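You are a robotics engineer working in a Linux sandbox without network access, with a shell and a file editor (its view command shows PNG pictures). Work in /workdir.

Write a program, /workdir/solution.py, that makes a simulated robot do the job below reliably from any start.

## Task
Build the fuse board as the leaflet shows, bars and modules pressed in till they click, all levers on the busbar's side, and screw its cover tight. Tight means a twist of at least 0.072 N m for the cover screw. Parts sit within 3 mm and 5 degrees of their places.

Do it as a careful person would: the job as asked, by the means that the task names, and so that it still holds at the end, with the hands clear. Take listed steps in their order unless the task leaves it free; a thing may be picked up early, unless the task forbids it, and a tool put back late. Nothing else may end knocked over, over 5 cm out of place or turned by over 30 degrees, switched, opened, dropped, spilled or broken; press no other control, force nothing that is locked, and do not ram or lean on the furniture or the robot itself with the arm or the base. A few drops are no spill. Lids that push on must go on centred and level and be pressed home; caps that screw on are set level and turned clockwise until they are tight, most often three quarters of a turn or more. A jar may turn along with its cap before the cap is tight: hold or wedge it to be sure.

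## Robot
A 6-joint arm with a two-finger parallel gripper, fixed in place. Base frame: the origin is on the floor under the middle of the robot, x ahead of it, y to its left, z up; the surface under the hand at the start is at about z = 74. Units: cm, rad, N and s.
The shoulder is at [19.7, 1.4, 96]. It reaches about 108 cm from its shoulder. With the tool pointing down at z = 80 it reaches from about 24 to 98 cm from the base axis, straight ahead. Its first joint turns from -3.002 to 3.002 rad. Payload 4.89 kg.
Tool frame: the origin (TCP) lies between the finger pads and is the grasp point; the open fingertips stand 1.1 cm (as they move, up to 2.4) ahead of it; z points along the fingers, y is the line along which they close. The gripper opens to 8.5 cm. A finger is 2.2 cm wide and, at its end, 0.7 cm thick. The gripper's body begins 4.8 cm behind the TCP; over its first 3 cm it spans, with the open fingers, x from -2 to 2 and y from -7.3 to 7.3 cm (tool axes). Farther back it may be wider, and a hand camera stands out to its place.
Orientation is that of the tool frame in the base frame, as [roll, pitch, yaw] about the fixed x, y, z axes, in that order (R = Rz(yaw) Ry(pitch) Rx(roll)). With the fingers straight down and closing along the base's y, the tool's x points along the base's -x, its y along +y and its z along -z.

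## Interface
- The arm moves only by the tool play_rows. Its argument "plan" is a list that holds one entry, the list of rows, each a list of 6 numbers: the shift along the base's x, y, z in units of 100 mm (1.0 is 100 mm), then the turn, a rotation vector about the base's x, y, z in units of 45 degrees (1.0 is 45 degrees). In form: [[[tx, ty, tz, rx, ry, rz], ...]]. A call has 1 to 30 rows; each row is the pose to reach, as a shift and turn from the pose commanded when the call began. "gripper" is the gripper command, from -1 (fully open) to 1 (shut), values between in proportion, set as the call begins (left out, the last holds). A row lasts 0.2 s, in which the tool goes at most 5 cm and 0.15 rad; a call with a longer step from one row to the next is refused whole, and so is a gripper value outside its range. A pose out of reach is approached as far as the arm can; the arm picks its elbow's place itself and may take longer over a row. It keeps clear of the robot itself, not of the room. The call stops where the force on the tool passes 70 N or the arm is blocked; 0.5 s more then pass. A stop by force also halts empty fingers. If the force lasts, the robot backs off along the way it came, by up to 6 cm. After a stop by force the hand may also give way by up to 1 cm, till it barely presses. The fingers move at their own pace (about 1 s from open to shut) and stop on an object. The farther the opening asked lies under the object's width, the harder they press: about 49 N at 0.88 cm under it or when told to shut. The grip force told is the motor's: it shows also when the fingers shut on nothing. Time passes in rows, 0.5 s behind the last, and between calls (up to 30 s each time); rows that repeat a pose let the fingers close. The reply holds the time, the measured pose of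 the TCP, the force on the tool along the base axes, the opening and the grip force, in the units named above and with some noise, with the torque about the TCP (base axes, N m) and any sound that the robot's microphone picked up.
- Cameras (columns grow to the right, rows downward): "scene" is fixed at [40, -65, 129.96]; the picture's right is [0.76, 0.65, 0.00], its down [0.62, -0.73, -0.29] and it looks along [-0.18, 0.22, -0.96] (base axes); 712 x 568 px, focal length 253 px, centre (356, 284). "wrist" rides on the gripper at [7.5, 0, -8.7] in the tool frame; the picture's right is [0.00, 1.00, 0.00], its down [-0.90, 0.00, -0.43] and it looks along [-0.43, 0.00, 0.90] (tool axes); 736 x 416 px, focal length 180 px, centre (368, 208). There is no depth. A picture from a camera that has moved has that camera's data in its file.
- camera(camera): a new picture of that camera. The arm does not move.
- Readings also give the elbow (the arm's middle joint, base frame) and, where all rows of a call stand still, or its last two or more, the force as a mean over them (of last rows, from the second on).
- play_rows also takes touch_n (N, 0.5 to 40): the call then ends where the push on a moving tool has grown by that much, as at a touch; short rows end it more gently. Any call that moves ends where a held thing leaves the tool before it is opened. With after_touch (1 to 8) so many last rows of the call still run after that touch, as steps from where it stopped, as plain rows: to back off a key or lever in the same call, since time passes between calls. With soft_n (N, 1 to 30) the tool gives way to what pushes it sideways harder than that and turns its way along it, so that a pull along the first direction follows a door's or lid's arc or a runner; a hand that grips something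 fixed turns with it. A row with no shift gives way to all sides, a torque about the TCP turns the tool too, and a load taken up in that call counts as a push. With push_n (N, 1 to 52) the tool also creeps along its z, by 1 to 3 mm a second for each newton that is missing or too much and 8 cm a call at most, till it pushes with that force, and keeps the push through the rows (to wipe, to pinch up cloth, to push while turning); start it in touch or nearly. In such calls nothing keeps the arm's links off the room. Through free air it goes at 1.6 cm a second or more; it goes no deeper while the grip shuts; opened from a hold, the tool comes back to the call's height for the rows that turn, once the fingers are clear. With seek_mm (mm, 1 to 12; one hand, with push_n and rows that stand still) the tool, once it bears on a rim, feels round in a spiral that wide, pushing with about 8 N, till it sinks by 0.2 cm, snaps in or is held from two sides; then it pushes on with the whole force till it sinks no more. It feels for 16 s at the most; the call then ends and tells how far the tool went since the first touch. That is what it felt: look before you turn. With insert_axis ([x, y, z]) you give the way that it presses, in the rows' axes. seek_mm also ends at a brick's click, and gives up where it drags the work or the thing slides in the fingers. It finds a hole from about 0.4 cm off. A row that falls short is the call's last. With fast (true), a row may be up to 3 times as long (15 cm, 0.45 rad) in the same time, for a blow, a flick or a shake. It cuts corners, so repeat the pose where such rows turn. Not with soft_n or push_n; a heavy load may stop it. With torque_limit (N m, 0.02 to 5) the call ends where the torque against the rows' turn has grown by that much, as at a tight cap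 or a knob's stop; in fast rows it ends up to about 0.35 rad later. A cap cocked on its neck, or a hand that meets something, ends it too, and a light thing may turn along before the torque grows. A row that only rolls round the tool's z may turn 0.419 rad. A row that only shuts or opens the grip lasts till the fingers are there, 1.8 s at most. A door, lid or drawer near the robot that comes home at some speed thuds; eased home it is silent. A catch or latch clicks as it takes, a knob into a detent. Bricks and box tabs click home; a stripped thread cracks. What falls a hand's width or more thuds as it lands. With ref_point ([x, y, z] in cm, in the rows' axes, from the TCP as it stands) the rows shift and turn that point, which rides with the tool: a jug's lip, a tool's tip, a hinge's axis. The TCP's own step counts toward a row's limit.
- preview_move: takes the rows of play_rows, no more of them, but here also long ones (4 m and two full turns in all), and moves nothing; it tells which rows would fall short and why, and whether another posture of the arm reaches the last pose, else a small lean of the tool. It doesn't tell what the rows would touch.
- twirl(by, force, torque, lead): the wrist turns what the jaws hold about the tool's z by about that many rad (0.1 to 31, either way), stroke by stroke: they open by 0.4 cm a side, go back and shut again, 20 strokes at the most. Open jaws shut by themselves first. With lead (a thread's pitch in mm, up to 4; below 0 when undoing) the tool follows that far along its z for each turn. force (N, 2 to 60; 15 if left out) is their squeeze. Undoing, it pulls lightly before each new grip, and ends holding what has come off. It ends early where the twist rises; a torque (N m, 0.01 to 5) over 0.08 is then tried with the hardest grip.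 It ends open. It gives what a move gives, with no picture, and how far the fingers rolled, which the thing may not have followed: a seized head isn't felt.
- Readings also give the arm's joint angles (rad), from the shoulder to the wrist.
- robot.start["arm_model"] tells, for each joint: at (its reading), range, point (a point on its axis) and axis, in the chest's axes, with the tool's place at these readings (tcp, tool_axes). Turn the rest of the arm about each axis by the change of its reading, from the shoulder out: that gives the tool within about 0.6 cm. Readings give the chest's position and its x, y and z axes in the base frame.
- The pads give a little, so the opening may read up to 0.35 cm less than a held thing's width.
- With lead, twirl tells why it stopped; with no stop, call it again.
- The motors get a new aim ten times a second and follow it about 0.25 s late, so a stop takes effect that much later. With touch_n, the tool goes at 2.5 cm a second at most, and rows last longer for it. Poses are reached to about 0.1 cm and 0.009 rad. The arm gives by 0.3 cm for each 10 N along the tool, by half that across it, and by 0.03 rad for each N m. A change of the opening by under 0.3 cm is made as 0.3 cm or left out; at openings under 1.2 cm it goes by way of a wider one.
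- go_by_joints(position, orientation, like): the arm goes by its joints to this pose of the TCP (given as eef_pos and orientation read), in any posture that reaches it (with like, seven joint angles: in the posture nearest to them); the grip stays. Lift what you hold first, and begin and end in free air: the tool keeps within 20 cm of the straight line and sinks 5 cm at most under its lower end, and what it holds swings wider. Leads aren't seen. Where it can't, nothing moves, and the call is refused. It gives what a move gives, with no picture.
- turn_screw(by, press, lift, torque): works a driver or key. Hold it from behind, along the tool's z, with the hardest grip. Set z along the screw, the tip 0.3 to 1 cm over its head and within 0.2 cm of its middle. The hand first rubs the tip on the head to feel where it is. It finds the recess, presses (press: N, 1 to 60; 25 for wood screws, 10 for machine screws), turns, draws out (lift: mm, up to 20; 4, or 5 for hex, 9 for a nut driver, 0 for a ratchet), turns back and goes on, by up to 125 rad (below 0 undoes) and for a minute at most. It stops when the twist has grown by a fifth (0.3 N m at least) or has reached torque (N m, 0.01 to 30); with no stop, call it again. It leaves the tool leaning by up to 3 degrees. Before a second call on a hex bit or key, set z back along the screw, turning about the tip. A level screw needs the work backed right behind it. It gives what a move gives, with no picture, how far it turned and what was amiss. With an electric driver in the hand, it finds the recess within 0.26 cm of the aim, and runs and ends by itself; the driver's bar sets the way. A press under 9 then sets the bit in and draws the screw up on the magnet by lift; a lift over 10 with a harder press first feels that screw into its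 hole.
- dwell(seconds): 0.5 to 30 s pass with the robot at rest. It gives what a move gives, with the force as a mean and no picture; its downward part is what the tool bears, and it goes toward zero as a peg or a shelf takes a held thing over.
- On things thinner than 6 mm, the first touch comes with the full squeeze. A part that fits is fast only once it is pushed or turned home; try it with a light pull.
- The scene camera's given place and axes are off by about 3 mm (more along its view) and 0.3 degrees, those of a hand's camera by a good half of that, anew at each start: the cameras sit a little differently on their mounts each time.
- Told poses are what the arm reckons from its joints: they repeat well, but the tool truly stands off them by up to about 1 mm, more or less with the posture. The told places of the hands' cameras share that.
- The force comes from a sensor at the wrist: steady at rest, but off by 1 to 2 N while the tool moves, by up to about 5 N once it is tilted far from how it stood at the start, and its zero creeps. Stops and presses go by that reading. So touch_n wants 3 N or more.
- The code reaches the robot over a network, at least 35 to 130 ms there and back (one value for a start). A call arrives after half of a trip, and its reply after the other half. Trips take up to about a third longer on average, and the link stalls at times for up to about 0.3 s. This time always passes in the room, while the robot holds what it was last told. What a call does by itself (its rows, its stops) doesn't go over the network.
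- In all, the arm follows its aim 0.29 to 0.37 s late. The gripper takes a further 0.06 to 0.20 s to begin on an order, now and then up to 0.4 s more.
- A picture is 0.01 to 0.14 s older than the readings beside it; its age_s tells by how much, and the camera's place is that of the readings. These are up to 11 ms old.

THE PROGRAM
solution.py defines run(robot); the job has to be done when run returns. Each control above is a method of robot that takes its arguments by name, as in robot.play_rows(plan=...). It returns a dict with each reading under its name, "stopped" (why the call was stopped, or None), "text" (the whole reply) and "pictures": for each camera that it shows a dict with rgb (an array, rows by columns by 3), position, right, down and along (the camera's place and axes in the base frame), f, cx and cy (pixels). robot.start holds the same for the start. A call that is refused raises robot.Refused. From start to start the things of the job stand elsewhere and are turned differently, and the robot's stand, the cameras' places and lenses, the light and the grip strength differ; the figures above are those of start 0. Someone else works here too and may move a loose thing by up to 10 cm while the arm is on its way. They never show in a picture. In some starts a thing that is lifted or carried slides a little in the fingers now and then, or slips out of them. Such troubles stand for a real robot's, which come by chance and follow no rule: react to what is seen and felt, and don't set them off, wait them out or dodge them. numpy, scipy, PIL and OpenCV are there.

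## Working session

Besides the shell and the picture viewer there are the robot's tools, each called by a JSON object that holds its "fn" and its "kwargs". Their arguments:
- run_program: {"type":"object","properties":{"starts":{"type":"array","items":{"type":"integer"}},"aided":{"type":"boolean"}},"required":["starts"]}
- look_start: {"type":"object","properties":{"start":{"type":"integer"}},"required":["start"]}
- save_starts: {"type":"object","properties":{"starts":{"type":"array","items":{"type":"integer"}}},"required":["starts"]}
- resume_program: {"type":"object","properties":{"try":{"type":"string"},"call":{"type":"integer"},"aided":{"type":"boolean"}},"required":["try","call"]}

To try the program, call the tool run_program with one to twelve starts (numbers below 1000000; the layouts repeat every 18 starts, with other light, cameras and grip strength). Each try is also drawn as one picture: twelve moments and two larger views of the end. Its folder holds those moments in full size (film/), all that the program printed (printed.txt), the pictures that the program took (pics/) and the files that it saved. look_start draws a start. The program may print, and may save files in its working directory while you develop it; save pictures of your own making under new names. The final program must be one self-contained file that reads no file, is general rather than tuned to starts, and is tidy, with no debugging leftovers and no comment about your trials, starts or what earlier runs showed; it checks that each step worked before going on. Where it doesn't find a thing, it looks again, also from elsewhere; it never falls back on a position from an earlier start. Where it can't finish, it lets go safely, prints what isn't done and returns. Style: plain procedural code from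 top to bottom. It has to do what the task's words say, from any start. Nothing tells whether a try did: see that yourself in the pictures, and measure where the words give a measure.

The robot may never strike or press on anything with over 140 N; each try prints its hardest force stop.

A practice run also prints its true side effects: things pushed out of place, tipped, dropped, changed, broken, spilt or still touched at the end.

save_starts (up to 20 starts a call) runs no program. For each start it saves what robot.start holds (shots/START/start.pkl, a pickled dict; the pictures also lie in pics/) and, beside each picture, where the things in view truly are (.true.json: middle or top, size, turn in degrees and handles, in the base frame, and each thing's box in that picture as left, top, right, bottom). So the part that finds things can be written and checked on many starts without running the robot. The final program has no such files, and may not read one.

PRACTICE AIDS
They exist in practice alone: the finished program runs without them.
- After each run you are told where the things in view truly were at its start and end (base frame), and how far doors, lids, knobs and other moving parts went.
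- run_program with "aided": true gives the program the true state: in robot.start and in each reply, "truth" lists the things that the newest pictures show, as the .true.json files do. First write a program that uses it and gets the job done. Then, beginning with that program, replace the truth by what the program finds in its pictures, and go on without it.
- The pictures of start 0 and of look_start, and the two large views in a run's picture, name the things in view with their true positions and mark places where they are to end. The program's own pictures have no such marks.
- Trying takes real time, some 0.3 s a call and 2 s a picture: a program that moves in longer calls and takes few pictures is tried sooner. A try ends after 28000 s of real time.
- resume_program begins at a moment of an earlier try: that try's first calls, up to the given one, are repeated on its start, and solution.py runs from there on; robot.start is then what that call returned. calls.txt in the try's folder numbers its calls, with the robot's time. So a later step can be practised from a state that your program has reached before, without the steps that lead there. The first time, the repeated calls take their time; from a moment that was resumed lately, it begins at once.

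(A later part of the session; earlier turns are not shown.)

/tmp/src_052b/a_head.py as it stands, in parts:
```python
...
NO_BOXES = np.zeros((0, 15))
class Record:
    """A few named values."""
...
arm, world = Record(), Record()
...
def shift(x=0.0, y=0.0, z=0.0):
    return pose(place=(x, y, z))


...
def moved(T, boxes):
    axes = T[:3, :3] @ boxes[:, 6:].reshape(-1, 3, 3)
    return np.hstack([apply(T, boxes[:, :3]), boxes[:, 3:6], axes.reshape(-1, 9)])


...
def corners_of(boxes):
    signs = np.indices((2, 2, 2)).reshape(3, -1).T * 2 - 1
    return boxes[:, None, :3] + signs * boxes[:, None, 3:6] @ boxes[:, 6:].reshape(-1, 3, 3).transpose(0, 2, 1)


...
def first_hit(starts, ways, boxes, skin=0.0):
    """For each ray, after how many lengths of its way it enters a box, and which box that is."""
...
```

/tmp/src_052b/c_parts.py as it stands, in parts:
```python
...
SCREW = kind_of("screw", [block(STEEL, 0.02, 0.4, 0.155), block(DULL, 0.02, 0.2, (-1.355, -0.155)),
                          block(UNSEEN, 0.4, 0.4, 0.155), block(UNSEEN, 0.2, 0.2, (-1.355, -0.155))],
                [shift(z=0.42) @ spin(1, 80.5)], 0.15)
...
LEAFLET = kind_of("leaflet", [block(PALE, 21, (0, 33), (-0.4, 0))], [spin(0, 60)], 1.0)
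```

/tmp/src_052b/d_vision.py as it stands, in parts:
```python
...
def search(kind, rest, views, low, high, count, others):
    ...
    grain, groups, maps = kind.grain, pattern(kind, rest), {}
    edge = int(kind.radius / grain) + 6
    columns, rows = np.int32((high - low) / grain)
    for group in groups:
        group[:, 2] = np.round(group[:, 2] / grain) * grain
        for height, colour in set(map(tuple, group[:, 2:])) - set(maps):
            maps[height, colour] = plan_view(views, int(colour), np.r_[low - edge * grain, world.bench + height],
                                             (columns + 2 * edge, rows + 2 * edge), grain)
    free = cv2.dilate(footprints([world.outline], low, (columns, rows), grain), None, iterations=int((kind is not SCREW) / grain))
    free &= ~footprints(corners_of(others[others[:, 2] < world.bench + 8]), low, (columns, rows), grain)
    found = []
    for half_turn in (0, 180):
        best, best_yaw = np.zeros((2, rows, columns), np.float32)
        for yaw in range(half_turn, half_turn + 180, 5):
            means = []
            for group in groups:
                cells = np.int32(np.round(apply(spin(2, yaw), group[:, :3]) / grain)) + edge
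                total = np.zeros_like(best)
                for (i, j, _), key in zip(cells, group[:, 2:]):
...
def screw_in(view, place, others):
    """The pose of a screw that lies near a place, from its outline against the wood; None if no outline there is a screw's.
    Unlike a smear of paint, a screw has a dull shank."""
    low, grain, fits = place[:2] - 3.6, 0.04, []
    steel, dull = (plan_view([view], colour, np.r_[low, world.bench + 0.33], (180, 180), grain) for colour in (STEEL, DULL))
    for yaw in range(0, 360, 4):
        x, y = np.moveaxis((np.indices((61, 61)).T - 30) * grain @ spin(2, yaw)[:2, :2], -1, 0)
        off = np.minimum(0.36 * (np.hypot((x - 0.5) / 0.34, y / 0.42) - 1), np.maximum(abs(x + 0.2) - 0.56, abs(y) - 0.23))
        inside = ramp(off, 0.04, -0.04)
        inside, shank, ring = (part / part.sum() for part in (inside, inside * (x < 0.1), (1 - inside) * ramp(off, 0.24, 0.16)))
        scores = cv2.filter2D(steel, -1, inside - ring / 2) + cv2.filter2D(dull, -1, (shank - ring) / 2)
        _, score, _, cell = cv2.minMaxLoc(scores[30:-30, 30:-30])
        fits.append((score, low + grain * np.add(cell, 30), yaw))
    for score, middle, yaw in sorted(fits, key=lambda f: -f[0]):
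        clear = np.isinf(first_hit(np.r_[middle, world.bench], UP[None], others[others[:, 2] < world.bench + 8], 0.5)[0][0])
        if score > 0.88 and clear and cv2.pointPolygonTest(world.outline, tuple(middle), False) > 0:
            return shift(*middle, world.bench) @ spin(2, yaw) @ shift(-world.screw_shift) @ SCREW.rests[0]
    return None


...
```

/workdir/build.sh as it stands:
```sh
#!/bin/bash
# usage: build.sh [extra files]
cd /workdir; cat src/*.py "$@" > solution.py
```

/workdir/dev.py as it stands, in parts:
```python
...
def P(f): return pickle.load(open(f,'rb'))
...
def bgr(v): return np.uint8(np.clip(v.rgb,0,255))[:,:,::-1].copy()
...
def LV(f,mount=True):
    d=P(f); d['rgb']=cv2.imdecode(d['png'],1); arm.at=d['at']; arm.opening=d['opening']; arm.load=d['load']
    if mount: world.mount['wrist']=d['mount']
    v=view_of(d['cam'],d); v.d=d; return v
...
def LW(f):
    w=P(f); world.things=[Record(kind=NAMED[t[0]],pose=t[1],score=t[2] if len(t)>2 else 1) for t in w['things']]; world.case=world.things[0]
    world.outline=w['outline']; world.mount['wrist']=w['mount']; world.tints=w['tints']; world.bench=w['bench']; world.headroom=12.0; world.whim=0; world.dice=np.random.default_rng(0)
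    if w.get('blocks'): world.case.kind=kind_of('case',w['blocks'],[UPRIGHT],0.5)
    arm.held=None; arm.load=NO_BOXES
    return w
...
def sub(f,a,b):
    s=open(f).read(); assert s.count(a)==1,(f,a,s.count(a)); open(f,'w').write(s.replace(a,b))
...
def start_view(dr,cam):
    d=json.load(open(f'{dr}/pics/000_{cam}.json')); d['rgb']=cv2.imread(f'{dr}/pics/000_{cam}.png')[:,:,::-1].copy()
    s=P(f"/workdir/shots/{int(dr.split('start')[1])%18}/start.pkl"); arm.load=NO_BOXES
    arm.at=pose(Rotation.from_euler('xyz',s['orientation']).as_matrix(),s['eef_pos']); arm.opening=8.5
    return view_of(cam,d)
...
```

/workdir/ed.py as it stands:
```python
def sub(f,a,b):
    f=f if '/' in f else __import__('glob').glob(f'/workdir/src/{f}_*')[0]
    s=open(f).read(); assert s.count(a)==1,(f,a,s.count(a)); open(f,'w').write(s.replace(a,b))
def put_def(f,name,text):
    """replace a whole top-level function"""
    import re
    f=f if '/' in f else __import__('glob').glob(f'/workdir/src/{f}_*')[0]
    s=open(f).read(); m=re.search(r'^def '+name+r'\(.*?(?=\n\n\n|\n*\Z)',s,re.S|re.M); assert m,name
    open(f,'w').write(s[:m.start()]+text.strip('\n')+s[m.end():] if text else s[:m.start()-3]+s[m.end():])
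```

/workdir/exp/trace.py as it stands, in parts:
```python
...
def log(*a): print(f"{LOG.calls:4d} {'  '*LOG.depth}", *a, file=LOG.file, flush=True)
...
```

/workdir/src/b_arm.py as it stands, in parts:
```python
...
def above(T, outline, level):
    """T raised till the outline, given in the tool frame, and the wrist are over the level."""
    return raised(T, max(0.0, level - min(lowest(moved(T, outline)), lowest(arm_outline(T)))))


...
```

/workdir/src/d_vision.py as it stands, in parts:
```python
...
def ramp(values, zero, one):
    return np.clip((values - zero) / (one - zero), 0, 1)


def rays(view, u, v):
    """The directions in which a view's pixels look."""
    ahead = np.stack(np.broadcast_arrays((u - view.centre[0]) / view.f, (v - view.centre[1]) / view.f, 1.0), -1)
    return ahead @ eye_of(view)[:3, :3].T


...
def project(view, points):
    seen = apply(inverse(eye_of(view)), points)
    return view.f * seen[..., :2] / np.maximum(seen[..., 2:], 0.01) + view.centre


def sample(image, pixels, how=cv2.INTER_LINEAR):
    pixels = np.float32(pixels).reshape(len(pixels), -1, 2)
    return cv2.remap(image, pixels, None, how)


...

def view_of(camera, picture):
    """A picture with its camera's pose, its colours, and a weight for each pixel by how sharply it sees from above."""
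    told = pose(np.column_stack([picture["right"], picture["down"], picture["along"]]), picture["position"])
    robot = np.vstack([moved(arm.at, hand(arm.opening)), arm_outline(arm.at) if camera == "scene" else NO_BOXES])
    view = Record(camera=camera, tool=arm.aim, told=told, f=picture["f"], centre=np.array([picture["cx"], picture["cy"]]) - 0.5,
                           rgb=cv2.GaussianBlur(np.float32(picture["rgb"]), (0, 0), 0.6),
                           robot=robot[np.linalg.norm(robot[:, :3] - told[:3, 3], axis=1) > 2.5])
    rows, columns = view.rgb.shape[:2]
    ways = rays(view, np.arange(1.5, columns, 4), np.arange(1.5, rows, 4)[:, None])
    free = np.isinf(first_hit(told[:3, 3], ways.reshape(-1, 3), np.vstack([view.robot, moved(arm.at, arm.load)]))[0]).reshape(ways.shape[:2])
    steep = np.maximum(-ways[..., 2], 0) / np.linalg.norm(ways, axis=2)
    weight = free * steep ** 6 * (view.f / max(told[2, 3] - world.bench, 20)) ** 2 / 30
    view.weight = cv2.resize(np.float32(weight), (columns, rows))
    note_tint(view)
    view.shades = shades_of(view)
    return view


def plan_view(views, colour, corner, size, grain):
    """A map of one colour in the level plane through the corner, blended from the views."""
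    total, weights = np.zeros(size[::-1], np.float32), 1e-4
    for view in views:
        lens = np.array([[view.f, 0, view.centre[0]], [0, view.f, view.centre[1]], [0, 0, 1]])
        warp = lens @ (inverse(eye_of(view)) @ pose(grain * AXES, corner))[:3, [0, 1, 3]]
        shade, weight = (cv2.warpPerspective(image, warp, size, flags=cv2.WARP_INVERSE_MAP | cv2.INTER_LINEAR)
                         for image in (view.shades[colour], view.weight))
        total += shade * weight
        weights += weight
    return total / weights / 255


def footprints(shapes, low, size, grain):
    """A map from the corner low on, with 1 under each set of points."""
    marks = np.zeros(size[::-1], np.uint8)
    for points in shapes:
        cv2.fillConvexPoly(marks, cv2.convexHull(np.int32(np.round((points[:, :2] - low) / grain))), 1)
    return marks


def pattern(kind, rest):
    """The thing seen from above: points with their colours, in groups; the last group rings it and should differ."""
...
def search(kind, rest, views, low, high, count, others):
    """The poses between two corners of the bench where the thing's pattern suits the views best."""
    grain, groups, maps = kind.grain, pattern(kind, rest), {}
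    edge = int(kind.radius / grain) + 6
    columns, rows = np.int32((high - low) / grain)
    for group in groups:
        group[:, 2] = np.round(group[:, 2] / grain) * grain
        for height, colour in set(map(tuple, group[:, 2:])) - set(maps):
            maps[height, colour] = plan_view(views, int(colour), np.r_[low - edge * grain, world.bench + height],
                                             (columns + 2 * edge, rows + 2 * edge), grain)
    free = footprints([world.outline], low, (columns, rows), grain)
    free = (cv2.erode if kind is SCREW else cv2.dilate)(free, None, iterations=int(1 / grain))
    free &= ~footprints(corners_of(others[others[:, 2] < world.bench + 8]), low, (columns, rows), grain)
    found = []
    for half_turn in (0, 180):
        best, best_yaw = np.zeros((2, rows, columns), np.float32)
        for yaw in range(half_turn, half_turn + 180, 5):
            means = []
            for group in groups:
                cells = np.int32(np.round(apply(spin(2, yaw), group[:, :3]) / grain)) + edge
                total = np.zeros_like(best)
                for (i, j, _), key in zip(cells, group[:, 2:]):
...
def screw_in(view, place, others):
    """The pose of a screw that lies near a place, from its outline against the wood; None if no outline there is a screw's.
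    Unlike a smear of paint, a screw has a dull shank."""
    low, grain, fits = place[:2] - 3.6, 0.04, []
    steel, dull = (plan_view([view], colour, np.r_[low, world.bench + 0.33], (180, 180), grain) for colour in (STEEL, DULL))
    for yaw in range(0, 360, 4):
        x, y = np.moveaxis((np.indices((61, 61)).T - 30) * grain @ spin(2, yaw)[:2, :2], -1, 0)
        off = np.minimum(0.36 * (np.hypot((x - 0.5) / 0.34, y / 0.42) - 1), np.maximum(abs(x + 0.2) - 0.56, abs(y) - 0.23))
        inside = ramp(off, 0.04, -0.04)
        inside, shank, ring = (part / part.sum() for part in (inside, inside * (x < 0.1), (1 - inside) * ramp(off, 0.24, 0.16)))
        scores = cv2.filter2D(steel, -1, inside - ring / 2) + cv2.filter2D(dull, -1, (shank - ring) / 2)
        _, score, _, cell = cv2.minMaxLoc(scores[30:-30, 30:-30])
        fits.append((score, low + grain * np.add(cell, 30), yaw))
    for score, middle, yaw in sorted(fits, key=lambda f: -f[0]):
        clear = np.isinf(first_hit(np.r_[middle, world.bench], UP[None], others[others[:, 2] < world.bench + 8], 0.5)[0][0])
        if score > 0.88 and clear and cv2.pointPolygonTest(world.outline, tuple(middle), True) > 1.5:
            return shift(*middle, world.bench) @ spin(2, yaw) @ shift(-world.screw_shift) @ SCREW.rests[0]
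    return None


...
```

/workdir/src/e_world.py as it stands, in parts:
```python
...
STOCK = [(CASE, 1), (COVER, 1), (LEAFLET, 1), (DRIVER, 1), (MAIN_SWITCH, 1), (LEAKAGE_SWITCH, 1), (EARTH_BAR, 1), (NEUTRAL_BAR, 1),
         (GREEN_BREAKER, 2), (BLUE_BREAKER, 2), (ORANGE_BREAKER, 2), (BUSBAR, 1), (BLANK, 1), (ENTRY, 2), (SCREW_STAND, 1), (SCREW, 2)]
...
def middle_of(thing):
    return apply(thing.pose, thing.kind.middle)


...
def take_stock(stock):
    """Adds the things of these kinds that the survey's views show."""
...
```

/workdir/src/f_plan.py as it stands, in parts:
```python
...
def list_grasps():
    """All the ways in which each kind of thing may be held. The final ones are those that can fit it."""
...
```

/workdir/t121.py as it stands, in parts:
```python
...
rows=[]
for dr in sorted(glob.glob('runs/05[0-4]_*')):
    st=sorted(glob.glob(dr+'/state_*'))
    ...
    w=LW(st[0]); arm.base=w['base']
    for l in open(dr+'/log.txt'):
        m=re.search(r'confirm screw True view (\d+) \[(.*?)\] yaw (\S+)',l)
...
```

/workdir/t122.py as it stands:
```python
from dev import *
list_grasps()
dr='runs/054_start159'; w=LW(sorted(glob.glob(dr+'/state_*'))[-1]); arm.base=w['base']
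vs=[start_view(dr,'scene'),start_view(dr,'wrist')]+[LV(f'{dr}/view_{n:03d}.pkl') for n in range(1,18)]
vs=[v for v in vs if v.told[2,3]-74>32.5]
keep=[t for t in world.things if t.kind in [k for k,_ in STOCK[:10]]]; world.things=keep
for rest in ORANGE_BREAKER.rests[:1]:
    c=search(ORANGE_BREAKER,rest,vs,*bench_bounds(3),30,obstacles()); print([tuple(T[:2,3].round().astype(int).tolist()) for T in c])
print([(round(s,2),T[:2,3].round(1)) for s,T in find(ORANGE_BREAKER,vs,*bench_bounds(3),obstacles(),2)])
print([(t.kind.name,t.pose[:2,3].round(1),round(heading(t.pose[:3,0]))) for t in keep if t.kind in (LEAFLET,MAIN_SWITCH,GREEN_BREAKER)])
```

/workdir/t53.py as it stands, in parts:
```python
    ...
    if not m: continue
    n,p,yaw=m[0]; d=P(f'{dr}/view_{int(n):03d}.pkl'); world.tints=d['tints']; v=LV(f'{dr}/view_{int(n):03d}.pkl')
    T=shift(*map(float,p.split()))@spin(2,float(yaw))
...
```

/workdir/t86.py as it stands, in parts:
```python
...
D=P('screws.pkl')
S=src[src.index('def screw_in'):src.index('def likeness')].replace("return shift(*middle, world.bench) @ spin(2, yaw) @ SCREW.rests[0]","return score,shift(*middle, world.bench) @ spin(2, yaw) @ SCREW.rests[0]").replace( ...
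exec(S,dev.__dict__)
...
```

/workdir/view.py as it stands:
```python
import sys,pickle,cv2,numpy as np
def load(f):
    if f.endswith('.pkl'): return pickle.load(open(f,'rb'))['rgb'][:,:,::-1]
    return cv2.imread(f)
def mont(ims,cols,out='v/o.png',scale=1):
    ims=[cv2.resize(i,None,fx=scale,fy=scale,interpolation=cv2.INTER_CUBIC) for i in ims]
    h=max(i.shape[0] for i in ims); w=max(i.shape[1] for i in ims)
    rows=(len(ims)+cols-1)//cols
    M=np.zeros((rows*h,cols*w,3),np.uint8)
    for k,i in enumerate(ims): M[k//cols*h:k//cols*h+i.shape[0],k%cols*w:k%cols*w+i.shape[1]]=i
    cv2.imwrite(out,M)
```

```bash
cd /workdir && cat > e_tmp.py <<'E'
from ed import *
sub('d',"""    free = footprints([world.outline], low, (columns, rows), grain)
    free = (cv2.erode if kind is SCREW else cv2.dilate)(free, None, iterations=int(1 / grain))
    free &= ~footprints(corners_of(others[others[:, 2] < world.bench + 8]), low, (columns, rows), grain)
""","""    free = cv2.dilate(footprints([world.outline], low, (columns, rows), grain), None, iterations=int((kind is not SCREW) / grain))
    free &= ~footprints(corners_of(others[~tall]), low, (columns, rows), grain)
""")
sub('d',"""    grain, groups, maps = kind.grain, pattern(kind, rest), {}
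""","""    grain, groups, maps, tall = kind.grain, pattern(kind, rest), {}, others[:, 2] > world.bench + 8
    views = [Record(**vars(view) | {"weight": weights_in(view, others[tall]) * (view.weight > 0)}) for view in views]
""")
sub('d',"cv2.pointPolygonTest(world.outline, tuple(middle), True) > 1.5:","cv2.pointPolygonTest(world.outline, tuple(middle), False) > 0:")
sub('d','''    rows, columns = view.rgb.shape[:2]
    ways = rays(view, np.arange(1.5, columns, 4), np.arange(1.5, rows, 4)[:, None])
    free = np.isinf(first_hit(told[:3, 3], ways.reshape(-1, 3), np.vstack([view.robot, moved(arm.at, arm.load)]))[0]).reshape(ways.shape[:2])
    steep = np.maximum(-ways[..., 2], 0) / np.linalg.norm(ways, axis=2)
    weight = free * steep ** 6 * (view.f / max(told[2, 3] - world.bench, 20)) ** 2 / 30
    view.weight = cv2.resize(np.float32(weight), (columns, rows))
''','''    view.weight = weights_in(view, np.vstack([view.robot, moved(arm.at, arm.load)]))
''')
sub('d','''def view_of(camera, picture):
    """A picture with its camera's pose, its colours, and a weight for each pixel by how sharply it sees from above."""
''','''def weights_in(view, boxes):
    """A weight for each pixel by how sharply it sees from above; it is 0 where the boxes are in the way."""
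    rows, columns = view.rgb.shape[:2]
    ways = rays(view, np.arange(1.5, columns, 4), np.arange(1.5, rows, 4)[:, None])
    free = np.isinf(first_hit(view.told[:3, 3], ways.reshape(-1, 3), boxes)[0]).reshape(ways.shape[:2])
    steep = np.maximum(-ways[..., 2], 0) / np.linalg.norm(ways, axis=2)
    return cv2.resize(np.float32(free * steep ** 6 * (view.f / max(view.told[2, 3] - world.bench, 20)) ** 2 / 30), (columns, rows))


def view_of(camera, picture):
    """A picture with its camera's pose, its colours, and the weights of its pixels."""
''')
sub('d','''        inside, shank, ring = (part / part.sum() for part in (inside, inside * (x < 0.1), (1 - inside) * ramp(off, 0.24, 0.16)))
        scores = cv2.filter2D(steel, -1, inside - ring / 2) + cv2.filter2D(dull, -1, (shank - ring) / 2)
''','''        parts = inside, inside * (x < 0.1), (1 - inside) * ramp(off, 0.24, 0.16), ramp(off, 0.12, 0.2) * ramp(off, 0.44, 0.36)
        inside, shank, ring, beyond = (part / part.sum() for part in parts)
        scores = cv2.filter2D(steel, -1, inside - ring / 2 - 1.5 * beyond) + cv2.filter2D(dull, -1, (shank - ring) / 2)
''')
sub('d',"Unlike a smear of paint, a screw has a dull shank.","Unlike a smear of paint, a screw has a dull shank; unlike the bench's edge, it has wood all round.")
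E
python e_tmp.py; python t122.py | head -2
cat > t123.py <<'E'
from dev import *
import dev,re,inspect
s=open('src/d_vision.py').read(); f=re.search(r'^def screw_in.*?(?=\n\n\n)',s,re.S|re.M)[0]
exec(f.replace('score > 0.88','score > 0').replace('return shift(*middle','return score,shift(*middle'),dev.__dict__)
rows=[]
for dr in sorted(glob.glob('runs/05[0-4]_*')):
    st=sorted(glob.glob(dr+'/state_*'))
    if not st: continue
    w=LW(st[0]); arm.base=w['base']
    ls=[(m[1],m[2],m[3]) for l in open(dr+'/log.txt') if (m:=re.search(r'confirm screw (True) view (\d+) \[(.*?)\] yaw',l))]
    if dr.endswith('169'): ls.append(('True','24','72.26 16.29 74.42'))
    for _,n,p in ls:
        p=np.array(p.split(),float); v=LV(f'{dr}/view_{int(n):03d}.pkl'); r=dev.screw_in(v,p,NO_BOXES)
        rows.append((dr[-3:],int(n),round(cv2.pointPolygonTest(world.outline,tuple(p[:2]),True),1),round(r[0],2) if r else 0,r and np.linalg.norm(r[1][:2,3]-p[:2]).round(2)))
rows.sort(key=lambda r:r[3]); print(len(rows),np.percentile([r[3] for r in rows],[20,50,90]))
print('; '.join(' '.join(map(str,r)) for r in rows[:24])); print([r for r in rows if r[0]=='169' or r[4] and r[4]>0.1 and r[3]>0.8])
E
python t123.py
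```

```text
[(90, -70), (88, -68), (91, -71), (87, -71), (84, -67), (81, -72), (87, -73), (85, -69), (83, -71), (86, -68), (87, -71), (85, -70), (85, -72), (84, -68), (81, -72), (87, -75), (78, -77), (89, -73), (29, -62), (78, -77), (82, -75), (29, -62), (29, -60), (82, -75), (44, -59), (79, -79), (33, -91), (79, -75), (79, -80), (42, -58)]
[(np.float64(0.19), array([ 89.6, -70.1])), (np.float64(0.14), array([ 84.6, -66.9]))]
168 [1.12  1.195 1.24 ]
157 428 0.0 0 None; 157 711 -0.0 0.33 0.77; 157 629 0.0 0.45 0.19; 157 366 0.0 0.5 0.09; 157 705 -0.3 0.59 0.12; 157 632 -0.1 0.62 0.17; 157 434 0.1 0.65 2.03; 157 717 -0.0 0.7 0.15; 157 591 -0.0 0.75 2.49; 157 431 0.0 0.77 0.87; 157 437 0.1 0.77 0.12; 165 18 5.9 0.99 0.03; 149 32 16.4 1.03 0.01; 150 188 4.3 1.05 0.02; 153 160 0.9 1.05 0.02; 154 19 11.1 1.05 0.03; 137 18 3.3 1.06 0.03; 150 18 4.3 1.06 0.02; 159 28 2.0 1.06 0.03; 169 23 7.0 1.06 0.03; 153 19 0.9 1.07 0.02; 154 18 11.8 1.08 0.04; 159 29 2.4 1.08 0.02; 163 20 5.4 1.08 0.03
[('169', 23, 7.0, 1.06, np.float64(0.03)), ('169', 24, 1.3, 1.09, np.float64(0.49)), ('138', 180, 1.8, 1.18, np.float64(0.14)), ('138', 195, 19.0, 1.22, np.float64(0.14)), ('138', 197, 19.1, 1.22, np.float64(0.13)), ('138', 200, 16.8, 1.24, np.float64(0.12))]
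```

```bash
cd /workdir && cat >> t122.py <<'E'
L=[t for t in keep if t.kind is LEAFLET][0]; ims=[]
p=np.array([[87,-71,81.]])
ws=[(sample(weights_in(v,moved(L.pose,LEAFLET.bulk))*(v.weight>0),project(v,p))[0,0],k) for k,v in enumerate(vs)]; print(np.round(sorted(ws)[::-1][:4],3))
for _,k in sorted(ws)[::-1][:2]:
    v=vs[k]; im=bgr(v)
    for q in np.vstack([corners_of(moved(L.pose,LEAFLET.bulk))[0],p]):
        u=project(v,q[None])[0]; cv2.circle(im,(int(u[0]),int(u[1])),4,(0,0,255),-1)
    ims.append(cv2.resize(im,(552,312)))
cv2.imwrite('v/a.png',np.hstack(ims))
E
python t122.py | tail -4
```

```text
[[1.4e-02 9.0e+00]
 [1.1e-02 0.0e+00]
 [4.0e-03 5.0e+00]
 [0.0e+00 1.3e+01]]
```

View /workdir/v/a.png

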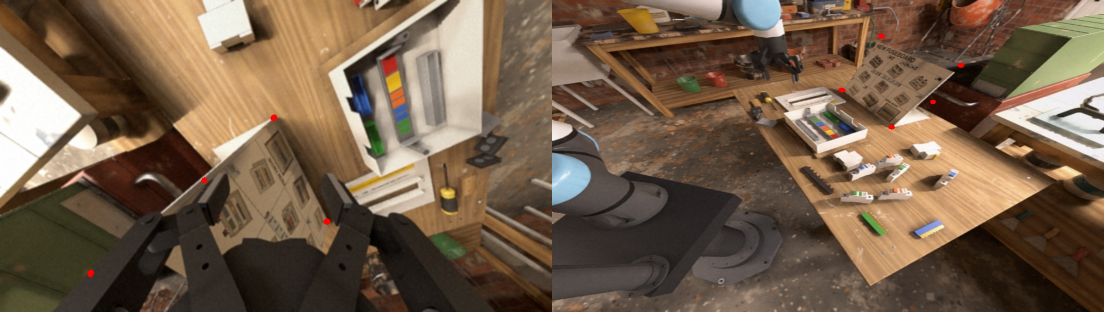

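```bash
cd /workdir && cat > e_tmp.py <<'E'
from ed import *
sub('d','''def plan_view(views, colour, corner, size, grain):
    """A map of one colour in the level plane through the corner, blended from the views."""
    total, weights = np.zeros(size[::-1], np.float32), 1e-4
''','''def plan_view(views, colour, corner, size, grain, least=1e-4):
    """A map of one colour in the level plane through the corner, blended from the views. It fades where they have less than the least weight."""
    total, weights = np.zeros(size[::-1], np.float32), least
''')
sub('d',"(columns + 2 * edge, rows + 2 * edge), grain)","(columns + 2 * edge, rows + 2 * edge), grain, 1e-4 if kind is LEAFLET else 0.05)")
E
python e_tmp.py; cat > t124.py <<'E'
from dev import *
list_grasps()
for dr in sorted(sum((glob.glob(p) for p in sys.argv[1:]),[])):
    st=sorted(glob.glob(dr+'/state_0*'))
    if not st: continue
    w=LW(st[0]); arm.base=w['base']; ref=list(world.things); vs=[start_view(dr,'scene'),start_view(dr,'wrist')]
    for f in sorted(glob.glob(dr+'/view_*'))[:20]:
        d=P(f)
        if len(d['things'])>3: break
        if d['position'][2]-74>32.5: vs.append(LV(f,False))
    world.views=vs; world.things=[world.case]; take_stock(STOCK[1:]); out=[]
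    for t in ref[1:]:
        m=[(np.linalg.norm(middle_of(t)-middle_of(q)),q.score) for q in world.things if q.kind is t.kind]
        if not m or min(m)[0]>1.2: out.append(f'{t.kind.name} off {min(m)[0]:.1f}' if m else t.kind.name+' none')
    print(dr[5:],len(vs),len(world.things),out,'min',round(min(t.score for t in world.things),2),flush=True)
E
(python t124.py 'runs/054_start15*' 'runs/054_start16[0-3]' 'runs/050_start13*' > /tmp/o1 &) ; python t124.py 'runs/054_start16[4-9]' 'runs/052_start15[0-3]' > /tmp/o2; sleep 20; cat /tmp/o1 /tmp/o2
```

```text
050_start137 14 21 [] min 0.31
050_start138 12 21 [] min 0.17
050_start139 17 21 [] min 0.24
054_start154 13 21 [] min 0.18
054_start159 14 21 [] min 0.18
054_start160 15 21 [] min 0.26
054_start161 14 21 ['cable entry off 31.9'] min 0.28
054_start162 13 21 [] min 0.32
054_start163 14 21 [] min 0.24
052_start150 14 21 [] min 0.25
052_start151 14 21 [] min 0.35
052_start152 17 21 [] min 0.32
052_start153 14 21 [] min 0.19
054_start164 14 21 [] min 0.26
054_start165 11 21 [] min 0.24
054_start166 14 21 [] min 0.27
054_start167 14 21 [] min 0.23
054_start168 14 21 [] min 0.34
054_start169 14 21 ['orange lever breaker off 17.6'] min 0.08
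```

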